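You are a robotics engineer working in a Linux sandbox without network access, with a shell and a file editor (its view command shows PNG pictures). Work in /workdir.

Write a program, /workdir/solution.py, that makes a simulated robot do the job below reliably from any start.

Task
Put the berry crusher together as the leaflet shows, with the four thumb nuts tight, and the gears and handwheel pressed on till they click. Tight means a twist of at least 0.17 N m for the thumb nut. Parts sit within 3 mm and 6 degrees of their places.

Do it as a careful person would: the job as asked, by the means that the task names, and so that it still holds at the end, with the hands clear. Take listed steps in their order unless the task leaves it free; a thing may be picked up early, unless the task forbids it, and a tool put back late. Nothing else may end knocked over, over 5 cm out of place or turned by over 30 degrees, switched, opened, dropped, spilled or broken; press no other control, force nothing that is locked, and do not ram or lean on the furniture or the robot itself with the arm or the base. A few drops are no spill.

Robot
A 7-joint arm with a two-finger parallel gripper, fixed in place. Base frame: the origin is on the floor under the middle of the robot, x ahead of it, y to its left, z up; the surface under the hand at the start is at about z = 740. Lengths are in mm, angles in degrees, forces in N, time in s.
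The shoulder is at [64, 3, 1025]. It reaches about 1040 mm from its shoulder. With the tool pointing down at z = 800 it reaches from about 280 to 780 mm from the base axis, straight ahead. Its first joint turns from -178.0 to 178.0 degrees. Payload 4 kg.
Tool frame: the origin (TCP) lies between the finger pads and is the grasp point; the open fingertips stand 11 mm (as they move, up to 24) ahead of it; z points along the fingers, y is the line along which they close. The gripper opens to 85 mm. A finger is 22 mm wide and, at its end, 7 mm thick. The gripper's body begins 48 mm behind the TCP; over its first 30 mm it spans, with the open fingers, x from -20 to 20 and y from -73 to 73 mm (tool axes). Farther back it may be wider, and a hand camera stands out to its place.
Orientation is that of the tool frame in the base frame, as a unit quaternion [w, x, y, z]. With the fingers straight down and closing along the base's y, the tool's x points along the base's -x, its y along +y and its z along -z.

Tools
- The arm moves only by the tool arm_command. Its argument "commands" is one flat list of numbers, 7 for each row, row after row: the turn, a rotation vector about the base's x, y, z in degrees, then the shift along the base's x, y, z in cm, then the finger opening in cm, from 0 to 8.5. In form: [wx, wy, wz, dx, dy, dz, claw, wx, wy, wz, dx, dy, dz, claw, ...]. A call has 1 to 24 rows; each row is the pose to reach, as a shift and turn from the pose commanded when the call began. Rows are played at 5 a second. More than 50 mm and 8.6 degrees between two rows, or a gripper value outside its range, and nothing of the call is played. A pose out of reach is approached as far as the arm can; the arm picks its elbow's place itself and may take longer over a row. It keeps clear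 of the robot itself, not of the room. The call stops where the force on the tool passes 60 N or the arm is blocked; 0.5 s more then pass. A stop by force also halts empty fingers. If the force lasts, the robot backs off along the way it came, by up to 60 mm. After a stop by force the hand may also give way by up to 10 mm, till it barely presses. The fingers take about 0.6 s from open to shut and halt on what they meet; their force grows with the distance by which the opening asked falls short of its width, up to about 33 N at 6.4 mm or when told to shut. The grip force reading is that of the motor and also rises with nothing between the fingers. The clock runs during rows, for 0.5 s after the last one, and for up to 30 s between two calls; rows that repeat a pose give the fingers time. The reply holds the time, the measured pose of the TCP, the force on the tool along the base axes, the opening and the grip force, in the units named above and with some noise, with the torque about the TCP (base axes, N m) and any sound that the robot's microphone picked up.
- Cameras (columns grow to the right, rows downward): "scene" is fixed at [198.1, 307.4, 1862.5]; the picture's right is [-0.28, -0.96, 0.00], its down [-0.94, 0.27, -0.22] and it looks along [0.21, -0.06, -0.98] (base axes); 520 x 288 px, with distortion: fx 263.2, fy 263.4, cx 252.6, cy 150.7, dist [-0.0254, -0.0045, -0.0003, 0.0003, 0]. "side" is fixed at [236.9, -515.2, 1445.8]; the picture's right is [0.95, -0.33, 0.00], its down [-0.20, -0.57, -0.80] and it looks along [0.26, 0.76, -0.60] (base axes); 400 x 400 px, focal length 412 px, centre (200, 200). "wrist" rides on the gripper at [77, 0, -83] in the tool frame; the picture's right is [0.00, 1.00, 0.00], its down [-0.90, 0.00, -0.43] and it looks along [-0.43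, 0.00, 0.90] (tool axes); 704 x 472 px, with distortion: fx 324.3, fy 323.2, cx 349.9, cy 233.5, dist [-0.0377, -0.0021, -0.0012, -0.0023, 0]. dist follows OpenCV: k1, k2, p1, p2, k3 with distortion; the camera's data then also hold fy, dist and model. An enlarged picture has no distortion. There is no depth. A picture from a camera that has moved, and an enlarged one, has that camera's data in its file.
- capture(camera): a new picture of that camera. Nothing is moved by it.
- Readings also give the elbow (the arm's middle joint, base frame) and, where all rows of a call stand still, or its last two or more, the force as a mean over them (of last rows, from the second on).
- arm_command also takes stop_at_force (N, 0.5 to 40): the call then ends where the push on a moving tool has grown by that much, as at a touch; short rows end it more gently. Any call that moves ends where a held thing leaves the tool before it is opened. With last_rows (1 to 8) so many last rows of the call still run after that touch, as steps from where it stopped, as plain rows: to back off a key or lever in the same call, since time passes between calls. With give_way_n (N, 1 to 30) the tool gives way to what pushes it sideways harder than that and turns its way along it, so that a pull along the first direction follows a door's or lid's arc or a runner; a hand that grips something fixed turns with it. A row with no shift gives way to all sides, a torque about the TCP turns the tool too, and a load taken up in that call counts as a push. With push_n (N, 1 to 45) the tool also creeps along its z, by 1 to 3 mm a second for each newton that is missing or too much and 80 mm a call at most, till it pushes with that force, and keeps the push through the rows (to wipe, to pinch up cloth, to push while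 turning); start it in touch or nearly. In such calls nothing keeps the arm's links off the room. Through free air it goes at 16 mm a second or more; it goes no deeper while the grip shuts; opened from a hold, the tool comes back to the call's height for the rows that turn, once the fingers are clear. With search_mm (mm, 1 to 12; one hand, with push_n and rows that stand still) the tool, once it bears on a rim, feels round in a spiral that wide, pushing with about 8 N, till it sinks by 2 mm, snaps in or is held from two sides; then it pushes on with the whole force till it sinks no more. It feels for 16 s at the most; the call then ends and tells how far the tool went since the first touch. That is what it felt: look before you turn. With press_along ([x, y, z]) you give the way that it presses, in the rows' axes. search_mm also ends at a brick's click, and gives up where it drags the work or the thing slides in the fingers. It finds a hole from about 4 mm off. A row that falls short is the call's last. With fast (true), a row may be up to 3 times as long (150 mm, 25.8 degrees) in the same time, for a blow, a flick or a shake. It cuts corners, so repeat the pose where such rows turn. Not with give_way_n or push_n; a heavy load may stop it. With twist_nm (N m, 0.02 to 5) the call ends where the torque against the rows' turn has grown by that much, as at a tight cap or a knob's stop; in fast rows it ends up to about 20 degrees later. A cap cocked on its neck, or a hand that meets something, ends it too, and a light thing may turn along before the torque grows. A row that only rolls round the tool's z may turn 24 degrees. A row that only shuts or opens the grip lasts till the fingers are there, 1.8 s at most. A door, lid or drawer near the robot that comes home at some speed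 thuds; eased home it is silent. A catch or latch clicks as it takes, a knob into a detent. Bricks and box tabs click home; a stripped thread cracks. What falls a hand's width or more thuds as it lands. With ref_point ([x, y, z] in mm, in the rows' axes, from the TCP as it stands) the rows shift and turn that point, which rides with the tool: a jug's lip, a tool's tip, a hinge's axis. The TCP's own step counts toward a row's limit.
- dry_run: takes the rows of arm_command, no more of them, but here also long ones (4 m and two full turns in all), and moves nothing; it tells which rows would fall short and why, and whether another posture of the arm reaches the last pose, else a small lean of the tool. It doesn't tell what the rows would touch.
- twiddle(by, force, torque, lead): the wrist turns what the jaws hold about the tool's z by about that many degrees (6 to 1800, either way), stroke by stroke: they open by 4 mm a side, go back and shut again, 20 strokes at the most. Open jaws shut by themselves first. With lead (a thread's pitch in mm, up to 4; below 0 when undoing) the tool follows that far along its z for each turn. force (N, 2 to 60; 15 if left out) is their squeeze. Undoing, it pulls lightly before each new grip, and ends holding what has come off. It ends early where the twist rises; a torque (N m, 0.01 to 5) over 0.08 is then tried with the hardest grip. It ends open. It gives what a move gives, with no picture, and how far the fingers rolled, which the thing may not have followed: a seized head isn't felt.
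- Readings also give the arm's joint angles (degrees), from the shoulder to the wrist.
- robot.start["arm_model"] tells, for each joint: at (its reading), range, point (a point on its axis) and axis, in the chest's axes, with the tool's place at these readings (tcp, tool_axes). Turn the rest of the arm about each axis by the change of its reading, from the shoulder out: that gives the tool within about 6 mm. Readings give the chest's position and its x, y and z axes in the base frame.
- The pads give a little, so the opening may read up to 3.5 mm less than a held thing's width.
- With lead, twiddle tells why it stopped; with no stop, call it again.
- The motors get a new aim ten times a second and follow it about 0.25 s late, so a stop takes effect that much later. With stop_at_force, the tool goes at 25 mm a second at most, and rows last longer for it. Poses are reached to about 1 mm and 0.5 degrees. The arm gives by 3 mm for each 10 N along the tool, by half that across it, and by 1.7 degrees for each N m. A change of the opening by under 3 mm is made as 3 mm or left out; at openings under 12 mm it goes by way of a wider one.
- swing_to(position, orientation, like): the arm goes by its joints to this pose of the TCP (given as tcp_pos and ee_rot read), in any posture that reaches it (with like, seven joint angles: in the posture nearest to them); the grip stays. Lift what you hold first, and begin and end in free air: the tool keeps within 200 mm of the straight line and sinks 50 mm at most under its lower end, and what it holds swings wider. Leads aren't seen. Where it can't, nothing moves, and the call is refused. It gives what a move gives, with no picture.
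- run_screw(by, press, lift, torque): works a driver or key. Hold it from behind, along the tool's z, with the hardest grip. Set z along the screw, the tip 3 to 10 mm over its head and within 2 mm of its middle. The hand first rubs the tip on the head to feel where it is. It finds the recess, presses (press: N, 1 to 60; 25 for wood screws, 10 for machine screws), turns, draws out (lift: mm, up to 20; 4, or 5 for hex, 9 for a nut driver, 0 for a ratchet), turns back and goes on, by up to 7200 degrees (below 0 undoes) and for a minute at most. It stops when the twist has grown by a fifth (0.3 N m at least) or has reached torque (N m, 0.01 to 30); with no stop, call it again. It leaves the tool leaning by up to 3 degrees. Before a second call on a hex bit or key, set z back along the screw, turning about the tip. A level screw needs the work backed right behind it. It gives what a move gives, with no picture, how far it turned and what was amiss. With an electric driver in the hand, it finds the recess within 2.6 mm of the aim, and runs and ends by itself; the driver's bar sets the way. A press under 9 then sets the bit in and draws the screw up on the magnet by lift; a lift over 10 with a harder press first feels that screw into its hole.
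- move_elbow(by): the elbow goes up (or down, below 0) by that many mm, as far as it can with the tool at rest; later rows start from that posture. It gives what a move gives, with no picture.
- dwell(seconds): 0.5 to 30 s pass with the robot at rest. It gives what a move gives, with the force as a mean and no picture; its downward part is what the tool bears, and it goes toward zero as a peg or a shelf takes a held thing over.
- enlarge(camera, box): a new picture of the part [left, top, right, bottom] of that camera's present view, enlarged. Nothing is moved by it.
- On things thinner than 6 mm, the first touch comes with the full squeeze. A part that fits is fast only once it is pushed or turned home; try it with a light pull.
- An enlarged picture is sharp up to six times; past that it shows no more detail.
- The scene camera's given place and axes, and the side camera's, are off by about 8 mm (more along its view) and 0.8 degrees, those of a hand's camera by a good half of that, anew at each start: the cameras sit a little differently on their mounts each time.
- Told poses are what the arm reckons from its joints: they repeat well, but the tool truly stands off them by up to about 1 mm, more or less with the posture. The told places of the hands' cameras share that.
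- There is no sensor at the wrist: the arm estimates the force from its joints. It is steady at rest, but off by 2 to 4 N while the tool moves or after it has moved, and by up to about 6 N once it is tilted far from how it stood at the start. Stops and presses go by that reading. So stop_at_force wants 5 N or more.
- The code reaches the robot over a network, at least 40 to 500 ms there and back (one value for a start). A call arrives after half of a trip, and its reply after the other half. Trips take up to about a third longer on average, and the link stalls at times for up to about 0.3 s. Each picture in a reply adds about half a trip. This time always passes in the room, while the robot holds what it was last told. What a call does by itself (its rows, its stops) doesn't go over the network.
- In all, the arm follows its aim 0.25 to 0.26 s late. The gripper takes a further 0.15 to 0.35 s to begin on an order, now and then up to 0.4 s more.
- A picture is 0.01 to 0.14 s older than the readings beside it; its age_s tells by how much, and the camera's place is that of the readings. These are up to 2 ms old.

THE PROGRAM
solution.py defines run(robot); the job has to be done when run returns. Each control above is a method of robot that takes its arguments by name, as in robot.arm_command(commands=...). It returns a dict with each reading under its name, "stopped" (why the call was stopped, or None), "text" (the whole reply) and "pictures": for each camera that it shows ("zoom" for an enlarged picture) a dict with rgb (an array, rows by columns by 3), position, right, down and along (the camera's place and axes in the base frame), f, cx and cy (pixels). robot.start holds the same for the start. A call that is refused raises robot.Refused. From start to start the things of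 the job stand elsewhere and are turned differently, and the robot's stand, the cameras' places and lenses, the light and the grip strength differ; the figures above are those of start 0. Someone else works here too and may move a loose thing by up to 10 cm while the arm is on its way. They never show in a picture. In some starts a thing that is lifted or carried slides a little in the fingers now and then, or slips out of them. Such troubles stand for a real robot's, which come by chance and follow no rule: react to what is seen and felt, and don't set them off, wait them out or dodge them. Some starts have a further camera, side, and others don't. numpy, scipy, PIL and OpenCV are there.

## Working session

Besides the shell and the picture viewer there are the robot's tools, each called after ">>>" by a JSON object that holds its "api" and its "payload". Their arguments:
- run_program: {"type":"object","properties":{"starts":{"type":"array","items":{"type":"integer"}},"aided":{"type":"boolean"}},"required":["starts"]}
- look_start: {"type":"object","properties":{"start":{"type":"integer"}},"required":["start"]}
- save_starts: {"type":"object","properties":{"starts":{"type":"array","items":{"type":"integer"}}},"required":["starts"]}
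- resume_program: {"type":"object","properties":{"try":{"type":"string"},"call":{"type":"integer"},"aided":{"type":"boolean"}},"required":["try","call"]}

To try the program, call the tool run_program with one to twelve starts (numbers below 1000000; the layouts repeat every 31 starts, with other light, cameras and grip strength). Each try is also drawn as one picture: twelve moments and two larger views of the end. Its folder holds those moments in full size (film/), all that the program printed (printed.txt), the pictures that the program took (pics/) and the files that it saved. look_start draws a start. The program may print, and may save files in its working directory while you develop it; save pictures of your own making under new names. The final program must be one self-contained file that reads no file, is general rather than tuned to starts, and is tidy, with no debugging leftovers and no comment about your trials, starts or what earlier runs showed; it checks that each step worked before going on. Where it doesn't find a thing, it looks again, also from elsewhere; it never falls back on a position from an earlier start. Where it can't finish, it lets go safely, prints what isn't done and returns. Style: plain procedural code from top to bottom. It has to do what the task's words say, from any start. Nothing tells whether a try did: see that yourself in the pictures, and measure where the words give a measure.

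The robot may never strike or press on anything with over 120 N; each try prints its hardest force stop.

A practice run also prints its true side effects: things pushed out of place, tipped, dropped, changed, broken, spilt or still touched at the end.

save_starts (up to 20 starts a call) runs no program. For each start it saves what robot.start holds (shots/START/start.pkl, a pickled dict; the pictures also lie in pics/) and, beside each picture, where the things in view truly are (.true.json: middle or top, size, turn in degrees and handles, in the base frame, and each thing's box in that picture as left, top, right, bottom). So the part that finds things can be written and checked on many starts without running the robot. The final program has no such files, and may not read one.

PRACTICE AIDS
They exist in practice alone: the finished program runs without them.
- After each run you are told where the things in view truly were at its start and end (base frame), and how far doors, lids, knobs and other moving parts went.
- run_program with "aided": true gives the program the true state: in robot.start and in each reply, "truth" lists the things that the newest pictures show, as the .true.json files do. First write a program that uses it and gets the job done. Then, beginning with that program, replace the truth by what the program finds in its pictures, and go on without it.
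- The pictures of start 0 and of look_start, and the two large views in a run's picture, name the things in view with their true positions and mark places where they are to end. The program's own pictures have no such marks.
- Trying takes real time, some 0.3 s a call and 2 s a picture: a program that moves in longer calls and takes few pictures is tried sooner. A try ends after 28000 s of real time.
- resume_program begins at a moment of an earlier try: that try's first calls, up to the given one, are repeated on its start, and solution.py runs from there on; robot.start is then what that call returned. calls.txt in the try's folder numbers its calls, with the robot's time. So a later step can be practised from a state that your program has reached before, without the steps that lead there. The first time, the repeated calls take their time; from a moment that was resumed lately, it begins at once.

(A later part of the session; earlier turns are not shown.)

```bash
cd /workdir && cat src/60_find.py src/65_detect.py
```

```text
# ---------------------------------------------------------------- looking

def wrist_view(picture):
    view = make_view(picture)
    view.T = view.told @ S.mount_error
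    view.tool, view.width = S.tool, S.width
    view.cover = placed_planes([(n, d + 1.2) for n, d in map(planes_of, finger_solids(S.width))], S.tool)
    return view


def look():
    return wrist_view(S.robot.capture(camera='wrist')['pictures']['wrist'])


def look_closely(view, points, margin=12):
    """An enlarged picture of the part of the present view that holds these points."""
    pixels = project(view, points)
    size = np.array(view.rgb.shape[1::-1])
    half = np.maximum((np.ptp(pixels, axis=0) / 2 + margin) / size, 1 / 10).max() * size
    if half[0] > 0.4 * size[0]:
        return view
    middle = np.clip((pixels.min(0) + pixels.max(0)) / 2, half, size - half)
    edges = [int(e) for e in (*(middle - half), *(middle + half))]
    return wrist_view(S.robot.enlarge(camera='wrist', box=edges)['pictures']['zoom'])


def viewpoint(target, distance, roll, lean=(0, 0)):
    """A tool pose from which the camera sees the target beside the fingers."""
    sight = rotation(Y * -13) @ Z * distance + S.mount[:3, 3]
    T = hand_pose(target, roll, lean)
    for _ in range(6):
        T = hand_pose(target - T[:3, :3] @ sight, roll, lean)
    return T


def colour_mask(view, colour):
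    """Pixels of a plain colour, once the light's tint and strength are taken out."""
    r, g, b = np.moveaxis((view.tone + 3) / S.tint, -1, 0)
    beige = (abs(r / g - 1.09) < 0.06) & (abs(b / g - 0.8) < 0.05) & (g > 70)
    light = np.percentile(g[beige], 70) if beige.mean() > 0.02 else 150
    tests = {'green': lambda: (g > 1.22 * r) & (g > 1.08 * b) & (g > 16),
             'red': lambda: (r > 1.7 * g) & (g < 1.45 * b) & (r > 0.3 * light),
             'blue': lambda: (b > 1.35 * r) & (b > 1.1 * g) & (b > 0.23 * light),
             'bronze': lambda: (r > 1.2 * g) & (r < 2.2 * g) & (g > 1.55 * b) & (r > 0.27 * light),
             'black': lambda: (g < 0.7 * light) & (b > 0.84 * g) & (r < 1.25 * g) & (g < 1.12 * r) & (b < 1.2 * r),
             'paper': lambda: (g > 0.8 * light) & (b > 0.85 * g) & (b < g) & (r < 1.15 * g),
             'beige': lambda: beige & (g > 0.6 * light)}
    return tests[colour]().astype(np.uint8)


def green_patch(view):
    """The middle of the largest green patch that could be the frame, or None."""
    mask = cv2.morphologyEx(colour_mask(view, 'green'), cv2.MORPH_CLOSE, np.ones((5, 5)))
    best = (3000, None)
    for contour in cv2.findContours(mask, cv2.RETR_EXTERNAL, cv2.CHAIN_APPROX_SIMPLE)[0]:
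        outline = on_level(view, contour, S.bench + 30)[:, :2].astype(np.float32)
        middle, sides, _ = cv2.minAreaRect(outline)
        area = cv2.contourArea(outline)
        if area > best[0] and max(sides) < 400 and 250 < norm(middle - S.shoulder[:2]) < 900:
            best = (area, np.array([*middle, S.bench + 50]))
    return best[1]


def flat_motions(T):
    return twists(T, (X, Y), (Z,))


def frame_in(view):
    """The frame's pose, but for half a turn, from one view; None if it is not there."""
    middle = green_patch(view)
    if middle is None:
        return None
    model = S.kinds['frame'].model
    guesses = [flat_pose(*middle[:2], S.bench, yaw) for yaw in range(0, 180, 10)]
    T = max((coarse_fit([view], model, G, flat_motions(G), (28, 28, 5)) for G in guesses), key=lambda fit: fit[1])[0]
    T = coarse_fit([view], model, T, twists(T, (X, Y, Z), (Z,)), (4, 4, 8, 2))[0]
    T, met = fine_fit([view], model, T, twists(T, (X, Y, Z), (Z,)), spreads=(3, 2, 1.5, 1, 0.7))
    return T if met > 0.45 else None


def sweep_poses():
    return [hand_pose(S.shoulder * (1, 1, 0) + 480 * direction(bearing) + (S.bench + 380) * Z, 90)
            for bearing in (30, 60, 90, 120, 0, -30, -60, -90)]


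def find_frame():
    """Take up a posture with the elbow up over the green frame and find its pose roughly."""
    pictures = S.robot.start['pictures']
    patches = [green_patch(make_view(pictures[name])) for name in ('scene', 'wrist', 'side') if name in pictures]
    hints = [within_reach(viewpoint(p, 350, 90)) for p in patches if p is not None]
    for T in hints + sweep_poses():
        try:
            if abs(wrap(S.joints[2])) > 30 or S.joints[1] < 0:
                swing(T)
            travel(T, 300)
        except S.robot.Refused:
            continue
        patch = green_patch(look())
        if patch is not None:
            travel(within_reach(viewpoint(patch, 320, 90)), 250)
            frame = frame_in(look())
            if frame is not None:
                return frame
    raise Trouble('the frame was not found')


def adjust_camera(views, frame):
    """Solve for the camera's true place on the hand, and for the frame, from views all round the frame."""
    model = S.kinds['frame'].model
    located = []
    for view in views:
        motions = twists(raised(frame, 60), (X, Y, Z), (Z,))
        T = coarse_fit([view], model, frame, motions[:3], (14, 14, 14))[0]
        T = coarse_fit([view], model, T, motions, (3, 3, 4, 2))[0]
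        T, met = fine_fit([view], model, T, twists(raised(T, 60), (X, Y, Z), (X, Y, Z)), spreads=(2, 1.5, 1, .7, .5, .4))
        if met > 0.5:
            located.append((view.told, inverse(view.T) @ T))
    if len(located) < 4:
        raise Trouble('the frame was not seen from enough sides')
    corners = np.array([(x, y, z) for x in (-70, 70) for y in (-70, 70) for z in (0, 100)], float)

    def misfit(x):
        error, F = pose(x[:3], rotation(x[3:6])), flat_pose(*x[6:])
        gaps = [(apply(told @ error @ seen, corners) - apply(F, corners)).ravel() for told, seen in located]
        return np.concatenate(gaps + [x[:3] / 5, x[3:6], [(x[8] - S.bench) / 2]])

    x = least_squares(misfit, np.r_[np.zeros(6), frame[:3, 3], heading(frame[:3, 0])], loss='soft_l1', f_scale=0.5).x
    if np.median(abs(misfit(x))) > 0.8:
        raise Trouble('the views of the frame disagree')
    return pose(x[:3], rotation(x[3:6])), flat_pose(*x[6:])


def lettering(views, frame):
    """How white the base plate is where its word FRONT should be."""
    points = apply(frame, [(x, y, 5) for x in np.arange(-18, 18, 0.7) for y in np.arange(-83, -76, 0.7)])
    solids = placed_planes(S.kinds['frame'].model.planes, frame)
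    shares = []
    for view in views:
        pixels = project(view, points)
        seen = in_picture(view, pixels) & ~hidden(solids + view.cover, points + 0.3 * Z, view.T[:3, 3])
        if seen.sum() > 150:
            shares.append(np.ptp(np.percentile(sample(view.tone, pixels[seen][None])[0, :, 0], (10, 90))))
    return np.median(shares) if shares else 0.0


def bench_tint(views):
    """How the light tints things, told by the beige bench round the frame."""
    places = np.array([S.frame[:3, 3] + radius * direction(a) for radius in (150, 180, 210) for a in range(0, 360, 3)])
    pixels = [project(view, places) for view in views]
    colours = np.vstack([sample(view.tone, p[None])[0, in_picture(view, p)] + 3 for view, p in zip(views, pixels)])
    colours = colours[colours[:, 1] > np.median(colours[:, 1]) * 0.8]
    return (np.median(colours / colours[:, 1:2], axis=0) / (1.09, 1, 0.8)).astype(np.float32)


def calibrate():
    frame = find_frame()
    middle = frame[:3, 3] + 55 * Z
    views = []
    for distance, roll, lean in ((300, 150, (22, 0)), (235, 90, (5, 0)), (290, 90, (12, -25)), (260, 0, (12, 0)),
                                 (290, -90, (12, 25)), (235, -90, (5, 0)), (270, -150, (8, 0))):
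        poses = (viewpoint(middle, distance, roll, (lean[0] + more, lean[1])) for more in (0, 8, 16, 24))
        T = next((T for T in poses if strain(T) < np.inf), None)
        if T is not None:
            travel(T, 180)
            views.append(look())
    S.mount_error, frame = adjust_camera(views, frame)
    for view in views:
        view.T = view.told @ S.mount_error
    S.frame = max((frame, frame @ turn(Z, 180)), key=lambda F: lettering(views, F))
    S.bench = S.frame[2, 3]
    S.mount = S.mount @ S.mount_error
    S.tint = bench_tint(views)


def survey_views(radius, distance, roll):
    """Overlapping pictures of the bench, swept round the shoulder on both sides of the frame."""
    middle = heading(S.frame[:3, 3] - S.shoulder)
    views = []
    for offset in range(-72, 73, 16):
        target = S.shoulder * (1, 1, 0) + radius * direction(middle + offset) + S.bench * Z
        travel(within_reach(viewpoint(target, distance, roll)), 300, opening=85)
        views.append(look())
    return views


def begin(robot):
    S.robot = robot
    take_readings(robot.start)
    read_arm(robot.start)
    S.aim, S.opening = S.tool, 85.0
    S.bench = 740.0
    S.tint = np.ones(3, np.float32)
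    S.kinds, S.hands, S.things, S.held, S.lost_near = make_kinds(), {}, [], None, None
    S.mount = inverse(S.tool) @ make_view(robot.start['pictures']['wrist']).told
    S.mount_error, S.snapped = np.eye(4), False


# ---------------------------------------------------------------- finding the loose parts

CELL, PRESENT = 2.0, 0.4
SWEEPS = ((570, 450, 90), (430, 400, 75), (700, 420, 105))


def open_pixels(view):
    """Pixels that the hand does not hide."""
    mask = np.ones(view.rgb.shape[:2], np.uint8)
    for solid in hand_solids(view.width)[:8]:
        corners = project(view, apply(view.tool, solid.reshape(-1, 3)))
        cv2.fillConvexPoly(mask, cv2.convexHull(corners[corners[:, 0] > -9000].astype(np.int32)), 0)
    return cv2.erode(mask, np.ones((9, 9)))


def level_maps(views, places, colour):
    """What the views agree on at a level grid of places: edges in eight directions, a colour, and bare bench."""
    total, weights = np.zeros((10, *places.shape[:2]), np.float32), 0.01
    for view in views:
        pixels = project(view, places)
        steepness = unit(view.T[:3, 3] - places)[..., 2] ** 8
        weight = (in_picture(view, pixels, 6) * sample(open_pixels(view), pixels) * steepness).astype(np.float32)
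        total[:8] += weight * np.array(edge_channels(sample(view.tone, pixels), view.grain))
        total[8] += weight * (sample(colour_mask(view, colour), pixels) if colour else 1)
        total[9] += weight * sample(colour_mask(view, 'beige'), pixels)
        weights = weights + weight
    return total / weights


def gathered(maps, layers, offsets):
    """For every cell, the mean of the given layers at the given offsets (mm) from it."""
    cells = np.rint(offsets[:, :2] / CELL).astype(int)
    total = np.zeros(maps.shape[1:], np.float32)
    rows, columns = total.shape
    for layer, (u, v) in zip(layers, cells):
        if abs(u) < columns and abs(v) < rows:
            total[max(0, -v):rows - max(0, v), max(0, -u):columns - max(0, u)] += \
                maps[layer, max(0, v):rows + min(0, v), max(0, u):columns + min(0, u)]
    return total / len(cells)


def thinned(items, count):
    return items[np.linspace(0, len(items) - 1, min(count, len(items))).astype(int)]


def colour_points(kind):
    """Points of a thing, on the level of its outline, that should show its colour."""
    x, y = np.meshgrid(*np.linspace(kind.model.low[:2], kind.model.high[:2], 23).T)
    points = np.column_stack([x.ravel(), y.ravel(), np.full(x.size, max(kind.level - 1.5, 1.5))])
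    return thinned(points[inside(kind.model.planes, points, -1)], 41)


def candidates(kind, views, middle, reach, count):
    """The likeliest poses of a kind of thing at rest on the bench, within reach of a middle."""
    model = kind.model
    outline = thinned(np.flatnonzero((abs(model.points[:, 2] - kind.level) < 0.1) & (abs(model.tangents[:, 2]) < 0.1)), 71)
    size = np.linalg.norm(model.points[outline, :2], axis=1).max()
    steps = np.arange(-reach - size, reach + size, CELL)
    places = np.stack(np.broadcast_arrays(middle[0] + steps, middle[1] + steps[:, None], S.bench + kind.rest + kind.level), -1)
    maps = level_maps(views, places, kind.colour)
    yaws = np.linspace(0, kind.period, int(kind.period * min(size, 100) / 220) + 1, endpoint=False)
    best, best_yaw, patch = np.zeros(maps.shape[1:]), np.zeros(maps.shape[1:]), colour_points(kind)
    for yaw in yaws if kind.name != 'wheel' else [0]:
        R = turn(Z, yaw)
        score = gathered(maps, channel_of(apply(R, np.cross(model.tangents[outline], Z))), apply(R, model.points[outline]))
        if kind.colour:
            score *= gathered(maps, [8] * len(patch), apply(R, patch))
        best_yaw[score > best] = yaw
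        best = np.maximum(best, score)
    best *= np.minimum(3 * ndimage.uniform_filter(maps[9], int((2 * size + 40) / CELL)), 1)
    best *= np.linalg.norm(places[..., :2] - middle[:2], axis=2) < reach
    peaks = np.argwhere((best == ndimage.maximum_filter(best, 11)) & (best > 0.02))
    poses = (flat_pose(*places[v, u, :2], S.bench + kind.rest, best_yaw[v, u])
             for v, u in sorted(peaks, key=lambda peak: -best[tuple(peak)]))
    return [T for T, _ in zip((T for T in poses if not overlaps(kind, T)), range(count))]


def footprint(kind, T):
    return cv2.convexHull(apply(T, kind.model.corners)[:, :2].astype(np.float32))


def overlaps(kind, T):
    """Whether a thing in this pose would stand where one of the known things stands."""
    own = footprint(kind, T)
    others = [footprint(thing.kind, thing.T) for thing in S.things if thing.kind.name != 'rack']
    return any(cv2.intersectConvexConvex(own, other)[0] > 0.25 * min(cv2.contourArea(own), cv2.contourArea(other))
               for other in others)


def cover_for(T, but=None):
    """The solids of the known things near a pose."""
    return [plane for thing in S.things if thing is not but and thing is not S.held and norm(thing.T[:2, 3] - T[:2, 3]) < 260
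            for plane in placed_planes(thing.kind.model.planes, thing.T)]


def colour_share(kind, views, T):
    shares = []
    for view in views:
        pixels = project(view, apply(T, colour_points(kind)))[None]
        seen = (in_picture(view, pixels) * sample(open_pixels(view), pixels)) > 0
        shares += list(sample(colour_mask(view, kind.colour), pixels)[seen]) if kind.colour else [1]
    return np.mean(shares) if shares else 0.0


def period_of(kind, T):
    """The turn on the bench that repeats the shape of a thing in this pose; zero if it is round."""
    return kind.period if abs(T[2, 2]) > 0.9 else 360


def resting_height(kind, T):
    return -(kind.model.corners @ T[2, :3]).min()


def rest_motions(kind, T):
    return twists(pose(T[:3, 3]), (X, Y), (Z,) if period_of(kind, T) else ())


def confirm(kind, views, T):
    """Fit a candidate to the views that see it best; gives its pose and a score from 0 to 1."""
    def sight(view):
        pixels = project(view, apply(T, thinned(kind.model.points, 30)))[None]
        return np.mean(in_picture(view, pixels) * sample(open_pixels(view), pixels)) * unit(view.T[:3, 3] - T[:3, 3])[2]
    views = sorted(views, key=sight)[-3:]
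    size = abs(kind.model.points[:, :2]).max()
    spins = range(0, 360, 20) if kind.name == 'wheel' else (0, 180) if 'roller' in kind.name else (0,)
    spans = (30, 30, 5) if kind.name == 'leaflet' else (5, 5, 10 if kind.name == 'wheel' else 300 / size)
    motions = rest_motions(kind, T)
    T = max((coarse_fit(views, kind.model, T @ turn(Z, spin), motions, spans[:len(motions)]) for spin in spins),
            key=lambda fit: fit[1])[0]
    T, met = fine_fit(views, kind.model, T, rest_motions(kind, T), spreads=(3, 2, 1.5, 1, 1))
    return T, met * (1.5 if 'gear' in kind.name else 1) * min(1, 0.2 + 1.3 * colour_share(kind, views, T))


def detect(kind, views, middle, reach, number):
    """Add up to so many things of a kind to the known things; gives them."""
    fits = [confirm(kind, views, T) for T in candidates(kind, views, middle, reach, number + 3)]
    found = []
    for T, score in sorted(fits, key=lambda fit: -fit[1]):
        log(kind.name, apply(inverse(S.frame), T[:3, 3]).round(), round(heading(T[:3, 0])), round(score, 2), overlaps(kind, T)) if score > 0.25 else None
        if score > 0.4 and len(found) < number and not overlaps(kind, T):
            found.append(SimpleNamespace(kind=kind, T=T, level=T[2, 3], seated=False))
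            S.things.append(found[-1])
    return found


def missing(kind):
    return kind.number - sum(thing.kind is kind for thing in S.things)


def survey():
    """Find the leaflet and all the parts."""
    S.things = [SimpleNamespace(kind=S.kinds['frame'], T=S.frame, seated=True)]
    for sweep in SWEEPS:
        kinds = [kind for kind in S.kinds.values() if missing(kind) > 0]
        views = survey_views(*sweep) if kinds else []
        for kind in kinds:
            detect(kind, views, S.frame[:3, 3], 620, missing(kind))
    S.used_bench = cv2.convexHull(np.vstack([footprint(thing.kind, thing.T) for thing in S.things]))
    guards = loose('guard')
    if len(guards) == 2:
        middle = (guards[0].T[:3, 3] + guards[1].T[:3, 3]) / 2
        S.things.append(SimpleNamespace(kind=S.kinds['rack'], T=pose((*middle[:2], S.bench), guards[0].T[:3, :3]), seated=False))


def find_all(kind):
    """Look for things of a kind that are not where they were: first round about, then all over the bench."""
    if missing(kind) and S.lost_near is not None:
        middle, S.lost_near = np.array([*S.lost_near[:2], S.bench]), None
        views = []
        for roll, lean in ((90, (10, 0)), (40, (15, 10))):
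            travel(within_reach(viewpoint(middle, 330, roll, lean)), 200, opening=85)
            views.append(look())
        detect(kind, views, middle, 150, missing(kind))
    for sweep in SWEEPS:
        if missing(kind):
            detect(kind, survey_views(*sweep), S.frame[:3, 3], 620, missing(kind))


def loose(name):
    return [thing for thing in S.things if thing.kind.name == name and not thing.seated]
```

```bash
cd /workdir && cat src/70_plan.py src/75_handle.py
```

```text
# ---------------------------------------------------------------- choosing grasps

def grasp(point, bearing, tilt, floor, width, cost=0.0, tipping=0.0, past=None):
    """A tool pose in a part's own axes, with the pads on a point and their lowest corner on the level floor.

    The fingers close square to the bearing and tilt about that line; past sets how far that corner lies beyond the point.
    They come in the pose pick and hold in the pose G, which differ where their closing tips the part.
    """
    sin, cos = np.sin(np.radians(tilt)), np.cos(np.radians(tilt))
    drop = point[2] - floor
    tip = np.array([0, 0, (drop - 11 * abs(sin)) / cos])
    if past is not None:
        tip = np.array([np.sign(tilt) * (past * cos + drop * abs(sin) - 11), 0, drop * cos - past * abs(sin)])
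    G, pick = (pose(point) @ turn(Z, bearing) @ turn(X, lean) @ turn(Y, tilt) @ turn(X, 180) @ pose(tip - fingertip(width) * Z)
               for lean in (0, tipping))
    return SimpleNamespace(G=G, pick=pick, width=width, tilt=tilt, cost=cost + abs(tilt) / 25 + abs(tipping) / 6)


def wall_grasps(half_x, half_y, top):
    """Grasps on the four thin walls of an open box."""
    grasps = []
    for side, across, along in ((0, half_y, half_x), (180, half_y, half_x), (90, half_x, half_y), (270, half_x, half_y)):
        for offset, flip, tipping in product((0, -0.3, 0.3, -0.6, 0.6), (1, -1), (0, 8, 16, 24)):
            point = apply(turn(Z, side), (offset * along, across, top - 6))
            grasps += [grasp(point, side + 90 - 90 * flip, tilt, top - 19, 3, 8 * abs(offset), -flip * tipping)
                       for tilt in (0, -8, 8, -16, 16, -25, 25, -35, 35)]
    return grasps


def grasps_for(name):
    tilts = (0, -8, 8, -16, 16, -24, 24, -32, 32, -40, 40)
    if name == 'pan':
        return wall_grasps(51.4, 68.4, 40)
    if name == 'hopper':
        return wall_grasps(71.7, 64.7, 88)
    if name == 'bearing':
        return [grasp((0, 0, 15), b, t, floor, width, floor / 4 - 1)
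                for b, width in ((90, 20.8), (270, 20.8), (0, 36), (180, 36)) for t in tilts for floor in (4, 7.5)]
    if name == 'bar':
        return [grasp((0, y, 10), b, t, floor, 19.6, floor / 4 - 0.75 + abs(y) / 7)
                for b in (90, 270) for t in tilts for floor in (3, 7) for y in (0, -12, 12, -30, 30, -48, 48)]
    if name == 'guard':
        return [grasp((0, 0, 35), b, t, 25, 5.8, abs(t) / 10 + abs(tipping), tipping=tipping)
                for b in (0, 180) for t in tilts for tipping in (0, -5, 5, -10, 10)]
    if name == 'nut':
        return [grasp((0, 0, 13), b, t, floor, 25.1, floor / 4 - 1) for b in range(0, 360, 15) for t in tilts[:9] for floor in (4, 7)]
    if 'roller' in name:
        return [grasp((6, 0, 0), b, t, -10, 39, abs(t) / 12) for b in (0, 180) for t in tilts]
    floor, width = (7.5, 23.4) if name == 'wheel' else (12.8, 24)
    grasps = [grasp((0, 0, 18), b, t, floor, width, past=100 / abs(t) - 0.4 if t else None)
              for b in range(0, 360, 15) for t in (0, -22, 22, -30, 30, -38, 38, -46, 46)]
    points = S.kinds[name].model.points
    handle = points[points[:, 2] > 25]
    return [g for g in grasps if gap(hand_model(width + 16), apply(inverse(g.G), handle)) > 8]


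def hand_model(opening):
    key = round(opening)
    if key not in S.hands:
        S.hands[key] = make_model(hand_solids(key), step=4)
    return S.hands[key]


def gap(model, points):
    """About the least distance from the points to a model, if under 30 mm; below zero inside it."""
    points = points[((points > model.low - 30) & (points < model.high + 30)).all(1)]
    return min([30.0] + [(points @ n.T - d).max(1).min() for n, d in model.planes if len(points)])


def clearance(model, T, but=None):
    """How far a model in this pose stays from the known things."""
    least = 30.0
    for thing in S.things:
        if thing is not but and thing is not S.held:
            M, other = inverse(thing.T) @ T, thing.kind.model
            corners = apply(M, box(*np.column_stack([model.low, model.high]).ravel()).reshape(-1, 3))
            if (corners.min(0) < other.high + 30).all() and (corners.max(0) > other.low - 30).all():
                least = min(least, gap(other, apply(M, model.points)), gap(model, apply(inverse(M), other.points)))
    return least


def crowding(T, opening, but=None):
    """The price of the hand's nearness to things in a pose; infinite where it would touch."""
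    hand = hand_model(opening)
    body = apply(T, hand.points[hand.points[:, 2] < -20])
    room = min(clearance(hand, T, but), body[:, 2].min() - S.bench - 8)
    return 3 * max(0, 1 - room / 6) ** 2 if room > 1 else np.inf


def pick_options(things):
    """Ways to take one of these things off the bench, each with its opening and its price, the cheapest first."""
    queue = []
    for thing in things:
        for g in grasps_for(thing.kind.name):
            T = thing.T @ g.pick
            cost = g.cost + max(strain(T), strain(T @ shift(z=-70)), strain(raised(T, 50)))
            if cost < np.inf:
                queue.append((cost, len(queue), SimpleNamespace(**vars(g), thing=thing, opening=None)))
    heapq.heapify(queue)
    while queue:
        cost, order, option = heapq.heappop(queue)
        if option.opening:
            yield cost, option
            continue
        T = option.thing.T @ option.pick
        middle = apply(option.thing.T, [option.thing.kind.model.corners.mean(0)])
        cost += 1.5 * hidden(cover_for(T, option.thing), middle, (T @ S.mount)[:3, 3])[0]
        for rank, extra in enumerate((20, 13, 9) if option.width < 10 else (16, 10, 6)):
            price = crowding(T, option.width + extra, option.thing) + 0.4 * rank
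            if price < np.inf:
                heapq.heappush(queue, (cost + price, order + rank / 3, SimpleNamespace(**{**vars(option), 'opening': option.width + extra})))
            if price < 0.4 * rank + 0.4:
                break


def best_plan(things, places_for, back=50 * Z):
    """The cheapest pair of a pick and a place to let go; places_for(option) lists part poses with their prices."""
    best, least = None, 25.0
    for cost, option in pick_options(things):
        if cost > least - 1.5:
            break
        places = [(price + max(strain(place @ option.G), strain(pose(back) @ place @ option.G)), place)
                  for place, price in places_for(option)]
        for price, place in sorted(places, key=lambda entry: entry[0]):
            if cost + price < least:
                total = cost + price + crowding(place @ option.G, release_opening(option), option.thing)
                if total < least and crowding(pose(back) @ place @ option.G, option.width, option.thing) < np.inf:
                    best, least = (option, place), total
    return best


def free_spots(thing):
    """Places on the bench, well within reach, where a thing would stand clear of all others; the best first."""
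    others = [footprint(other.kind, other.T) for other in S.things if other is not thing]
    size = np.linalg.norm(thing.kind.model.corners[:, :2], axis=1).max()
    spots = []
    for x, y in product(range(-450, 451, 25), repeat=2):
        spot = tuple(apply(S.frame, (x, y, 0))[:2].tolist())
        radius = norm(spot - S.shoulder[:2])
        if 380 < radius < 640 and cv2.pointPolygonTest(S.used_bench, spot, True) > 0.6 * size:
            room = min(-cv2.pointPolygonTest(other, spot, True) for other in others) - size
            if room > 15:
                spots.append((-min(room, 70) + abs(radius - 520) / 8 + norm(spot - thing.T[:2, 3]) / 10, spot))
    return [spot for _, spot in sorted(spots)]


def plan_aside(thing, places_for, back):
    """A pick and a free place on the bench from which a thing that is hard to take can go to its seat."""
    now = thing.T
    for spot in free_spots(thing)[:40:8]:
        places = []
        for yaw in range(0, 360, 45):
            thing.T = flat_pose(*spot, S.bench + resting_height(thing.kind, np.eye(4)), yaw)
            if best_plan([thing], places_for, back):
                places.append((thing.T, 0))
        thing.T = now
        plan = best_plan([thing], lambda option: places)
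        if plan:
            return plan


def release_opening(option):
    return max(option.width + 5, 13)


def route(T, floor=0.0):
    """The lowest way to a pose, up, round and down, on which the hand and its load stay clear of things."""
    bodies = [(hand_model(S.width if S.held else 85), np.eye(4))] + ([(S.held.kind.model, S.held.grip)] if S.held else [])
    best, most = None, -np.inf
    for level in np.arange(max(S.bench + floor, min(S.aim[2, 3], T[2, 3])), S.bench + floor + 440, 40):
        start = lifted(S.aim, level)
        poses = arc(start, lifted(T, level))
        room = min(min(clearance(model, P @ M), apply(P @ M, model.points)[:, 2].min() - S.bench)
                   for P in [start] + poses for model, M in bodies)
        if room > most:
            best, most = [start] + poses + [T], room
        if room > 18:
            break
    return best


def travel(T, floor=0.0, opening=None):
    """Go to a pose by a clear way; the fingers take a new opening once the hand has risen."""
    poses = route(T, floor)
    if opening is not None and opening != S.opening:
        go(poses[0])
        S.opening = opening
    go(*poses)


def unwind():
    """Bring the elbow back up where the arm has let it drift aside."""
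    if abs(wrap(S.joints[2])) > 32:
        T = hand_pose(S.shoulder * (1, 1, 0) + 500 * direction(heading(S.aim[:3, 3] - S.shoulder)) + (S.bench + 330) * Z, 0)
        travel(T, 250)
        swing(T)


# ---------------------------------------------------------------- taking and carrying

def refit(thing, views, span):
    """Fit a thing at rest to new views, within span mm of where it was; false if the last view misses it there."""
    model, cover = thing.kind.model, cover_for(thing.T, thing)
    if len(visible_edges(views[-1], model, thing.T, cover).index) < 20:
        return True
    motions = rest_motions(thing.kind, thing.T)
    spin = min(period_of(thing.kind, thing.T) / 2, 80 * span / abs(model.points).max(), 2 * span)
    T = coarse_fit(views[-1:], model, raised(thing.T, thing.level - thing.T[2, 3]), motions, (span, span, spin)[:len(motions)], cover)[0]
    motions = np.vstack([twists(T, (T[2, :3],)), rest_motions(thing.kind, T)])
    slack = (0.3, 9, 9, 9)[:len(motions)]
    T, met = fine_fit(views[-1:], model, T, motions, cover, slack=slack)
    if met > PRESENT and len(views) > 1:
        T = fine_fit(views, model, raised(T, thing.level - T[2, 3]), motions, cover, (0.7, 0.5, 0.35), slack)[0]
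    log('  refit', T[:3, 3] - thing.T[:3, 3], wrap(heading(T[:3, 0]) - heading(thing.T[:3, 0])), 'z', T[2, 3] - thing.level, 'met', met)
    show(views[-1], [(model, T)], cover)
    if met > PRESENT:
        thing.T = T
    return met > PRESENT


def forget(thing):
    S.things = [other for other in S.things if other is not thing]
    S.lost_near = thing.T[:3, 3]


def pad_pose(tool):
    return tool @ shift(z=fingertip(S.width) - 8)


def holding():
    return S.held is not None and S.width > max(S.held.width - 5, 1.2)


def watch_grip(view, touched=False):
    """Measure how the held part lies in the fingers: as it was taken, slid down, or pushed round by a touch."""
    thing, pads = S.held, pad_pose(view.tool)
    if not holding():
        raise Trouble(f'the {thing.kind.name} is not in the fingers')
    model, before = thing.kind.model, view.tool @ thing.anchor
    cover, motions = cover_for(before), twists(pads, (X, Y, Z), (X, Y, Z))
    T, met = fine_fit([view], model, before, motions, cover, slack=(0.4, 0.3, 0.4, 0.4, 0.5, 0.4))
    down = unit(-pads[2, :3] * (1, 0, 1))
    fallen = coarse_fit([view], model, pose(pads[:3, :3] @ down * 6) @ before, twists(pads, (down,)), (6,), cover)[0]
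    rivals = [fine_fit([view], model, fallen, motions, cover, slack=(1, 0.3, 1, 0.4, 1.5, 0.4))]
    if touched or max(met, rivals[0][1]) < 0.75 * thing.match:
        for spin in (0, -12, 12):
            pushed = displaced(before, motions[4:5], [spin])
            for spans in ((8, 10, 7), (1.5, 2, 2)):
                pushed = coarse_fit([view], model, pushed, motions[[0, 2, 4]], spans, cover)[0]
            rivals.append(fine_fit([view], model, pushed, motions, cover, slack=(2, 0.3, 2, 0.4, 3, 0.4)))
    for rival, rival_met in rivals:
        lead = advantage(view, model, rival, T, cover)
        D = inverse(pads) @ rival @ inverse(before) @ pads; log('    rival', D[:3, 3].round(1), rotation_vector(D).round(1), rival_met, 'lead', lead) if lead > 0.1 else None
        if lead > 0.22 and rival_met > met:
            T, met, thing.anchor = rival, rival_met, inverse(view.tool) @ rival
    D = inverse(pads) @ T @ inverse(before) @ pads; log('  grip', D[:3, 3].round(1), rotation_vector(D).round(1), met)
    show(view, [(model, T)], cover)
    if met < 0.3 and len(visible_edges(view, model, T, cover).index) >= 20:
        raise Trouble(f'the {thing.kind.name} is not in the fingers as it should be')
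    thing.T, thing.grip, thing.match = T, inverse(view.tool) @ T, max(met, thing.match)


def frame_seen(view):
    """The frame's pose as this view shows it, free of what the arm's posture adds."""
    cover = [plane for thing in S.things[1:] if thing.seated or thing is S.held
             for plane in placed_planes(thing.kind.model.planes, thing.T)]
    motions = twists(raised(S.frame, 90), (X, Y, Z), (Z,))
    F, met = fine_fit([view], S.kinds['frame'].model, S.frame, motions, cover, slack=(1, 1, 1, 0.2))
    log('  frame', (inverse(S.frame) @ F)[:3, 3], heading(F[:3, 0]) - heading(S.frame[:3, 0]), met)
    show(view, [(S.kinds['frame'].model, F)], cover)
    return F if met > 0.3 else S.frame


def take(option):
    """Go to a loose thing, look at it on the way down, grip it and lift it."""
    thing, planned = option.thing, option.thing.T
    views = []

    def target():
        turns = period_of(thing.kind, planned) > 90
        return (thing.T if turns else pose(thing.T[:3, 3], planned[:3, :3])) @ option.pick

    def check(span):
        views.append(look())
        if not refit(thing, views, span):
            forget(thing)
            raise Trouble(f'the {thing.kind.name} is not where it was')

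    travel(target() @ shift(z=-70), opening=option.opening)
    check(8)
    go(target() @ shift(z=-32))
    check(2)
    go(target(), step=6, stop_at_force=8)
    check(2)
    set_opening(0)
    log('  closed', S.width, 'off', (inverse(S.tool) @ target())[:3, 3])
    drift = inverse(pad_pose(S.tool)) @ pad_pose(target())
    squared = shift(drift[0, 3], 0, drift[2, 3]) @ turn(Y, rotation_vector(drift)[1])
    thing.grip = pad_pose(np.eye(4)) @ squared @ inverse(pad_pose(target() @ inverse(option.pick) @ option.G)) @ thing.T
    thing.anchor, thing.width, thing.match, S.held = thing.grip, option.width, 0.0, thing
    watch_grip(look())
    go(raised(S.aim, 40), step=15)


def advance(aim, force=8, step=3):
    """Go on to a pose till something is touched."""
    return play(line(S.aim, aim, step) + [aim], stop_at_force=force)


def let_go(opening, back=45):
    thing = S.held
    thing.T = S.tool @ thing.grip
    set_opening(opening)
    S.held = None
    go(S.aim @ shift(z=-back), step=15)
    return thing


def set_down(place):
    """Put the held part on the bench."""
    travel(raised(place, 25) @ inverse(S.held.grip))
    watch_grip(look())
    advance(raised(place, -2) @ inverse(S.held.grip))
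    thing = let_go(S.held.width + 14)
    thing.T, thing.level = place, place[2, 3]
    if not refit(thing, [look()], 6):
        forget(thing)


def put_away():
    """Get rid of the held part at a free place on the bench, in about the way that it lies in the fingers."""
    thing = S.held
    places = [flat_pose(*spot, S.bench + resting_height(thing.kind, np.eye(4)), yaw) @ turn(X, roll)
              for spot in free_spots(thing)[:24:4] for yaw in range(0, 360, 30)
              for roll in (range(-60, 61, 20) if 'roller' in thing.kind.name else (0,))]
    tools = [place @ inverse(thing.grip) for place in places]
    prices = [strain(T) + crowding(T, thing.width + 14) + angle_between(T[:3, 2], -Z) / 20 + k / len(tools)
              for k, T in enumerate(tools)]
    if min(prices, default=np.inf) == np.inf:
        raise Trouble(f'there is no room to put the {thing.kind.name} down')
    set_down(places[int(np.argmin(prices))])
```

```bash
cd /workdir && cat src/80_steps.py dev/t3.py dev/debug.py dev/build.sh dev/resume.sh dev/sum.sh dev/eng.py
```

```text
# ---------------------------------------------------------------- fitting a part

NUDGES = ((0, 0), (0, 0), (1, 0), (-1, 0), (0, 1), (0, -1), (1.3, 1), (-1.3, -1), (1.3, -1), (-1.3, 1))


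def make_steps():
    """The leaflet's steps. A part enters along its seat's z and first meets the others at the distance entry.

    It may be let go up to the distance drop before its seat, and has to be lined up within the tolerance.
    """
    def step(name, seat, entry, tolerance, spins=(0, 180), axis=Z, drop=0):
        return SimpleNamespace(name=name, seat=seat, entry=entry, tolerance=tolerance, drop=drop,
                               spins=[turn(axis, spin) for spin in spins])

    def on_shaft(x, y):
        return shift(x, y, ROLLER_Z) @ turn(Y, 90)

    sides, round_about = list(product((-1, 1), repeat=2)), range(0, 360, 15)
    return [step('pan', shift(z=5), 92, 1.0),
            *[step('bearing', shift(a * WALL_X, -b * ROLLER_Y, 70), 27, 0.45) for a, b in sides],
            step('blue roller', shift(0, ROLLER_Y, ROLLER_Z), 26, 0.6, range(-50, 51, 10), X),
            step('red roller', shift(0, -ROLLER_Y, ROLLER_Z), 26, 0.6, range(-60, 61, 5), X),
            *[step('guard', shift(0, y, 56), 41, 0.5, drop=28) for y in (47.8, -47.8)],
            *[step('bar', shift(x, 0, WALL_TOP), 35, 0.6, drop=12) for x in (-WALL_X, WALL_X)],
            *[step('nut', shift(a * WALL_X, -b * STUD_Y, 119), 13, 0.6, round_about) for a, b in sides],
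            step('blue gear', on_shaft(81, ROLLER_Y), 21, 0.5, round_about),
            step('red gear', on_shaft(81, -ROLLER_Y), 41, 0.5, round_about),
            step('wheel', on_shaft(102, -ROLLER_Y), 20, 0.5, round_about),
            step('hopper', shift(z=113), 26, 0.8)]


def outward(step):
    return S.frame[:3, :3] @ step.seat[:3, 2]


def seat_places(step, option):
    """The poses in which the hand may leave a part at its seat, with their prices."""
    if step.name == 'nut' and (option.tilt or option.thing.T[2, 2] < 0.9):
        return []
    places = [(raised(S.frame @ step.seat, up) @ spin, up / 4) for spin in step.spins for up in range(0, step.drop + 1, 2)]
    return [(place, price + (1 + place[2, 0]) * (step.name == 'wheel')) for place, price in places]


def fetch(step):
    """Take a part for a step; gives the pose at its seat, in the frame's axes.

    A part that lies badly is first set down in a free place.
    """
    def places_for(option):
        return seat_places(step, option)

    back = outward(step) * (step.entry + 32)
    for _ in range(4):
        find_all(S.kinds[step.name])
        plan = best_plan(loose(step.name), places_for, back)
        if plan:
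            option, place = plan
            log('PLAN', step.name, option.tilt, option.opening, option.cost, (inverse(S.frame) @ place @ option.G)[:3, 2:].T)
            take(option)
            return pose(step.seat[:3, 3], S.frame[:3, :3].T @ place[:3, :3])
        aside = next(filter(None, (plan_aside(thing, places_for, back) for thing in loose(step.name))), None)
        if not aside:
            break
        log('ASIDE', step.name)
        take(aside[0])
        set_down(aside[1])
    raise Trouble(f'the {step.name} cannot be reached' if loose(step.name) else f'no {step.name} was found')


def line_up(step, place, nudge):
    """Bring the held part to just before the entry; gives its goal, and the offset that the arm's aim needs."""
    def sight():
        view = look()
        watch_grip(view)
        return frame_seen(view) @ pose(step.seat[:3, :2] @ nudge) @ place

    out = outward(step)
    go(pose(out * (step.entry + 15)) @ sight() @ inverse(S.held.grip))
    goal = sight()
    for _ in range(3):
        offset = creep(pose(out * (step.entry + 3)) @ goal @ inverse(S.held.grip), -out, 10, step.tolerance)
        goal = sight()
        error = np.cross(S.held.T[:3, 3] - goal[:3, 3], out)
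        log('  lined', inverse(S.frame)[:3, :3] @ (S.held.T[:3, 3] - goal[:3, 3]), rotation_vector(inverse(goal) @ S.held.T))
        if norm(error) < step.tolerance + 0.35:
            break
    return goal, offset


def insert(step, place):
    """Bring the held part into its seat; where it catches, draw it back and try a little aside."""
    out, hand = outward(step), hand_model(release_opening(S.held))
    slack = {'nut': 9, 'blue gear': 6, 'red gear': 6, 'wheel': 6}.get(step.name, 3)
    travel(pose(out * (step.entry + 32)) @ S.frame @ place @ inverse(S.held.grip))
    for attempt, nudge in enumerate(NUDGES):
        mesh = turn(Z, 7 * (attempt % 3) * (step.name == 'red gear'))
        goal, offset = line_up(step, place @ mesh, nudge)
        goals = (pose(out * up) @ goal for up in range(step.drop + 6))
        goal = next((G for G in goals if clearance(hand, G @ inverse(S.held.grip)) > 1), None)
        if goal is None:
            go(pose(out * 15) @ S.aim)
            raise Trouble(f'the {step.name} lies badly in the fingers')
        advance(pose(offset - out) @ goal @ inverse(S.held.grip))
        watch_grip(look(), touched=True)
        short, askew = (S.held.T[:3, 3] - goal[:3, 3]) @ out, angle_between(S.held.T[:3, 2], goal[:3, 2])
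        log('  LOWERED' if short < slack and askew < 3.5 else '  CAUGHT', inverse(S.frame)[:3, :3] @ (S.held.T[:3, 3] - goal[:3, 3]), askew, 'up', (goal[:3, 3] - (S.frame @ place)[:3, 3]) @ out)
        if short < slack and askew < 3.5:
            return
        height = (S.tool @ S.held.anchor - S.frame @ place)[:3, 3] @ out
        go(pose(out * (step.entry + 22 - height)) @ S.aim, step=6)
    raise Trouble(f'the {step.name} does not go in')


def press_home(step):
    """Push a gear or the wheel along its shaft, harder each time, till it snaps on."""
    start = S.tool
    for depth, force in ((14, 20), (22, 30), (30, 40)):
        if S.snapped:
            break
        advance(pose(-outward(step) * depth) @ start, force, 2)
        log('  pressed', S.frame[:3, :3].T @ S.force, S.snapped)
        go(pose(outward(step) * ((S.tool - start)[:3, 3] @ outward(step))) @ start, step=6)
    if not S.snapped:
        raise Trouble(f'the {step.name} does not click')


def screw_down(step):
    """Turn a nut that sits on its stud until it stays tight."""
    thing, S.held = S.held, None
    for torque in (0.3,) * 7 + (0.22,) * 3:
        reply = take_readings(S.robot.twiddle(by=1800, force=15, torque=torque, lead=1.0))
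        S.aim, S.opening = S.tool, S.width
        if 'twist' in (reply['stopped'] or '') and reply['fingers rolled'] < 25:
            S.held = thing
            return
    S.held = thing
    raise Trouble('the nut does not get tight')


def measure_at_seat(thing, place, spans):
    """Fit a part that was let go, within the spans of its seat; gives its offset from the seat and how well it fits."""
    view = look()
    seat = frame_seen(view) @ place
    model, cover = thing.kind.model, cover_for(thing.T, thing)
    motions = twists(pose(seat[:3, 3], S.frame[:3, :3]), (X, Y, Z), (X, Y, Z))
    T = coarse_fit([view], model, seat, motions[:3], spans, cover)[0]
    T, met = fine_fit([view], model, T, motions, cover, slack=(2, 2, 1.5, 1.5, 1.5, 1.5))
    show(view, [(model, T)], cover)
    return inverse(seat) @ T, met


def check_seat(thing, place):
    offset, met = measure_at_seat(thing, place, (2.5, 2.5, 2.5))
    log('  SEAT', thing.kind.name, offset[:3, 3], rotation_vector(offset), met)
    if met < PRESENT or norm(offset[:3, 3]) > 3 or norm(rotation_vector(offset)) > 4:
        forget(thing)
        raise Trouble(f'the {thing.kind.name} is not on its seat')
    thing.T, thing.seated = S.frame @ place, True


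def recover():
    """After a mishap: note a lost part, put a held one away, and get the hand into the open."""
    if S.held and not holding():
        S.held.T = S.tool @ S.held.grip
        forget(S.held)
        S.held = None
        S.robot.dwell(seconds=3)
    S.aim = S.tool
    play(line(S.aim, S.aim @ shift(z=-50), 15))
    if S.held:
        put_away()


def fit_part(step):
    """Do one step; after a mishap, begin it again."""
    for attempt in range(6):
        try:
            if attempt:
                recover()
            unwind()
            place = fetch(step)
            S.snapped = False
            insert(step, place)
            if step.name == 'nut':
                screw_down(step)
            elif step.seat[2, 2] < 0.5:
                press_home(step)
            check_seat(let_go(release_opening(S.held), 45 if step.seat[2, 2] > 0.5 else 65), place)
            return
        except Trouble as trouble:
            log('TROUBLE', trouble, S.width, apply(inverse(S.frame), S.tool[:3, 3]))
            reason = trouble
    raise reason


def do_steps(first=0,last=19):
    steps=make_steps()
    try:
        for k in range(first,last):
            fit_part(steps[k]); checkpoint(f's{k+1}')
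        travel(lifted(S.aim,S.bench+330)); print('all done')
    except Trouble as t: log('END',t); print('END',k,t)
def run(robot):
    if '_STATE' in globals():
        restore(robot); do_steps(sum(t.seated for t in S.things)-1)
    else:
        begin(robot); calibrate(); survey(); checkpoint('s0'); do_steps()

# ---- debugging layer (practice only)
import pickle, base64, time as _time
_LOG = open('log.txt', 'w')
def log(*a):
    print(*[np.round(x, 2).tolist() if isinstance(x, np.ndarray) else round(float(x), 2) if isinstance(x, (float, np.floating)) else x for x in a], file=_LOG, flush=True)
_N = [0, 0, 0]
def keep_view(v):
    _N[0] += 1; v.n = _N[0]
    d = {k: getattr(v, k) for k in ('told', 'T', 'focal', 'centre', 'dist', 'tool')}
    d['width'] = S.width; d['png'] = cv2.imencode('.png', v.rgb)[1]
    d['things'] = [(t.kind.name, t.T, t.seated, t.grip if t is S.held else None) for t in S.things]; d['tint'] = S.tint
    pickle.dump(d, open(f'v{v.n:03d}.pkl', 'wb'))
    return v
_wrist_view = wrist_view
def wrist_view(p):
    v = keep_view(_wrist_view(p)); log('   view', v.n, 'call', _N[1]); return v
def show(view, items, cover=()):
    im = getattr(view, 'drawn', None)
    if im is None:
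        im = cv2.resize((255 * (view.rgb[:, :, ::-1] / 255.) ** 0.75).astype(np.uint8), None, fx=2, fy=2, interpolation=cv2.INTER_CUBIC)
    for m, T in items:
        e = visible_edges(view, m, T, cover)
        for p, a in zip((e.pixels + 0.5) * 2 - 0.5, e.along):
            cv2.line(im, tuple(np.rint((p - a * 1.5) * 16).astype(int).tolist()), tuple(np.rint((p + a * 1.5) * 16).astype(int).tolist()), (255, 0, 255), 1, cv2.LINE_AA, 4)
    view.drawn = im
    cv2.imwrite(f's{view.n:03d}.jpg', im, [cv2.IMWRITE_JPEG_QUALITY, 88])
class _Robot:
    def __init__(self, r): self.r, self.start, self.Refused = r, r.start, r.Refused
    def __getattr__(self, name):
        def call(**k):
            _N[1] += 1
            out = getattr(self.r, name)(**k)
            _N[2] = out.get('time', _N[2])
            extra = [l for l in out['text'].split('\n') if l and not l.startswith(_PLAIN)]
            if name not in ('capture', 'enlarge') and (extra or out.get('stopped')): log('   >>', _N[1], name, ' / '.join(extra)[:420])
            return out
        return call
_PLAIN = ('time:', 'tcp_pos', 'ee_rot', 'contact_force', 'moment', 'width', 'grasp_force', 'joint angles', 'elbow', 'chest', 'mean force', 'joints allow')
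_begin = begin
def begin(robot): _begin(_Robot(robot))
def checkpoint(label):
    d = {k: v for k, v in vars(S).items() if k not in ('robot', 'kinds', 'hands', 'things', 'held')}
    d['things'] = [{**vars(t), 'kind': t.kind.name, 'is_held': t is S.held} for t in S.things]; d['N'] = list(_N)
    pickle.dump(d, open(f'ck_{label}.pkl', 'wb')); log('== checkpoint', label, 'call', _N[1], 't', _N[2], 'j', S.joints.round())
def restore(robot):
    d = pickle.loads(base64.b64decode(_STATE)); _N[:] = d.pop('N')
    vars(S).update(d); S.robot = _Robot(robot); S.kinds = make_kinds(); S.hands = {}
    S.things = [SimpleNamespace(**{**t, 'kind': S.kinds[t['kind']]}) for t in d['things']]
    S.held = next((t for t in S.things if t.is_held), None)
#!/bin/bash
# build.sh main.py : dev build with the debug layer ; build.sh final
cd /workdir
if [ "$1" = final ]; then cat src/*.py > solution.py; else cat src/[0-8]*.py dev/debug.py "$@" > solution.py; fi
python3 -m py_compile solution.py
#!/bin/bash
# resume.sh run label main.py
cd /workdir
python3 - "$@" <<'PY'
import sys,pickle,base64,glob
f=glob.glob(f'runs/{sys.argv[1]}*/ck_{sys.argv[2]}.pkl')[0]; b=open(f,'rb').read()
open('/tmp/state.py','w').write(f"_STATE={base64.b64encode(b)!r}\n"); print('try',f.split('/')[1],'call',pickle.loads(b)['N'][1])
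PY
dev/build.sh /tmp/state.py $3
#!/bin/bash
# sum.sh run : the unusual lines of each log
for d in /workdir/runs/$1*; do echo "== $(basename $d) $(grep checkpoint $d/log.txt | tail -1 | cut -c15-60)"; awk '/^   view/{v=$2} /^PLAN/{p=$2" "$3} /TROUBLE|END|ASIDE|CAUGHT|left the tool|thud|out of reach|blocked|crack/{print "v"v, p":", $0}' $d/log.txt | cut -c1-${2:-170} | head -${3:-14}; done
import glob,pickle,sys,json,time
for _f in sorted(glob.glob('/workdir/src/[0-8]*.py')): exec(compile(open(_f).read(),_f,'exec'))
np.set_printoptions(precision=2,suppress=True,linewidth=170)
CAL0=np.array([-0.45,0.03,-0.22,1.75,-0.08,-3.0])
def calT(c): return pose(c[3:],rotation(c[:3]))
def loadv(n,cal=None,run='005_start0'):
    p=pickle.load(open(f'/workdir/runs/{run}/{n}.pkl','rb')); v=make_view(p); v.name=n
    v.T=v.told@calT(CAL0 if cal is None else cal); v.tool=pose(p['tcp'],p['R'])
    v.cover=placed_planes([planes_of(s) for s in mirrored([box(-13,13,41,75,-70,13)],1)],v.tool)
    return v
def draw(view,items,s=1,cover=(),crop=False,gamma=0.75):
    im=(255*(view.rgb[:,:,::-1]/255.)**gamma).astype(np.uint8)
    im=cv2.resize(im,None,fx=s,fy=s,interpolation=cv2.INTER_CUBIC); allp=[]
    for m,T in items:
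        e=visible_edges(view,m,T,cover)
        for p,a in zip(e.pixels,e.along):
            p=(p+0.5)*s-0.5; allp.append(p)
            cv2.line(im,tuple(np.rint((p-a*1.5)*16).astype(int).tolist()),tuple(np.rint((p+a*1.5)*16).astype(int).tolist()),(255,0,255),1,cv2.LINE_AA,4)
    if crop and allp:
        a=np.maximum(np.min(allp,0)-20,0).astype(int); b=(np.max(allp,0)+20).astype(int); im=im[a[1]:b[1],a[0]:b[0]]
    return np.ascontiguousarray(im)
def stack(rows,name='/tmp/a.png'):
    def pad(i,h,w): return cv2.copyMakeBorder(i,0,h-i.shape[0],0,w-i.shape[1],0)
    R=[np.hstack([pad(i,max(j.shape[0] for j in r),i.shape[1]+4) for i in r]) for r in rows]
    cv2.imwrite(name,np.vstack([pad(i,i.shape[0]+4,max(j.shape[1] for j in R)) for i in R]))
def fitbox(im,w,h):
    s=min(w/im.shape[1],h/im.shape[0]); return cv2.resize(im,None,fx=s,fy=s,interpolation=cv2.INTER_AREA if s<1 else cv2.INTER_CUBIC)
def grid_of(ims,cols,w=420,h=300,name='/tmp/a.png'):
    ims=[fitbox(i,w,h) for i in ims]; stack([ims[i:i+cols] for i in range(0,len(ims),cols)],name)
def param_fit(build,P,free,views,T,step=2.0137,spreads=(1.5,1,1,.7,.5,.4,.3,.3),cal=False,perview=0.3,dofs=((X,Y),(Z,)),verbose=True):
    """fit shape parameters + pose (+ mount, + small per-view shifts)"""
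    P=dict(P); base={id(v):v.T.copy() for v in views}; off=np.zeros((len(views),6)); c=np.zeros(6)
    for sp in spreads:
        m=make_model(*build(**P),step=step); D=[]
        for k in free:
            m2=make_model(*build(**{**P,k:P[k]+1e-4}),step=step)
            if len(m2.points)!=len(m.points): m2=make_model(*build(**{**P,k:P[k]-1e-4}),step=step); D.append((m.points-m2.points)/1e-4)
            else: D.append((m2.points-m.points)/1e-4)
        mo=twists(T,*dofs); n0=len(free); n1=n0+len(mo); n2=n1+6; N=n2+6*len(views); H=np.zeros((N,N)); g=np.zeros(N); mets=[]
        for i,v in enumerate(views):
            e=visible_edges(v,m,T)
            if len(e.index)<3: continue
            wd=np.maximum(sp*e.scale,0.9); o,w=nearest_edges(edge_profiles(v,e,int(2.5*wd.max())+2),wd)
            mets.append(((w>0)&(abs(o)<1.3*wd)).mean())
            w=np.sqrt(w)/(1+(o/wd)**2)/np.maximum(0.25*e.scale,0.7)
            J=np.zeros((len(o),N))
            for k in range(n0): J[:,k]=((project(v,e.points+0.05*D[k][e.index]@T[:3,:3].T)-e.pixels)*e.normals).sum(1)/0.05
            J[:,n0:n1]=edge_rates(v,e,mo); cm=twists(v.T,(X,Y,Z),(X,Y,Z))[[3,4,5,0,1,2]]; Jc=-edge_rates(v,e,cm)
            if cal: J[:,n1:n2]=Jc
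            J[:,n2+6*i:n2+6*i+6]=Jc
            J*=w[:,None]; H+=J.T@J; g+=J.T@(o*w)
        pri=np.tile(1/(perview*np.array([.15,.15,.15,1,1,1]))**2,len(views))*4
        H[np.diag_indices(N)]+=np.r_[np.full(n2,0.05),pri]; g[n2:]-=pri*off.ravel()
        d=np.linalg.solve(H,g)
        for k,n in enumerate(free): P[n]+=float(np.clip(d[k],-sp*1.5,sp*1.5))
        T=displaced(T,mo,d[n0:n1]); c+=d[n1:n2]; off+=d[n2:].reshape(-1,6)
        for i,v in enumerate(views): v.T=base[id(v)]@calT(c)@calT(off[i])
    if verbose:
        print({k:round(P[k],2) for k in free}); print('pose',T[:3,3],round(heading(T[:3,0]),2),'met',np.array(mets),'cal',c,'off sd',off.std(0))
    return P,T,make_model(*build(**P),step=step),off
def rv(run,n):
    f=glob.glob((f'/workdir/runs/{run}v{n:03d}.pkl' if run.endswith('/') else f'/workdir/runs/{run}*/v{n:03d}.pkl'))[0]; d=pickle.load(open(f,'rb')); A=d['told']
    v=make_view(dict(rgb=cv2.imdecode(d['png'],1),position=A[:3,3],right=A[:3,0],down=A[:3,1],along=A[:3,2],f=d['focal'][0],fy=d['focal'][1],cx=d['centre'][0]+.5,cy=d['centre'][1]+.5,dist=d['dist']))
    v.T=d['T']; v.tool=d['tool']; v.width=d['width']; v.n=n
    v.cover=placed_planes([(a,b+1.2) for a,b in map(planes_of,finger_solids(d['width']))],v.tool)
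    return v
def offline(start=0):
    d=pickle.load(open(f'/workdir/shots/{start}/start.pkl','rb')); begin(SimpleNamespace(start=d)); return d
def log(*a): print(*a)
def show(*a): pass
def world(run,n):
    f=glob.glob(f'/workdir/runs/{run}*/v{n:03d}.pkl')[0]; d=pickle.load(open(f,'rb'))
    S.things=[SimpleNamespace(kind=S.kinds[a],T=T,seated=s,grip=g) for a,T,s,g in d['things']]; S.tint=d['tint']; S.width=d['width']; S.tool=d['tool']
    S.held=next((t for t in S.things if t.grip is not None),None); S.frame=S.things[0].T; S.bench=S.frame[2,3]
    return rv(run,n)
```

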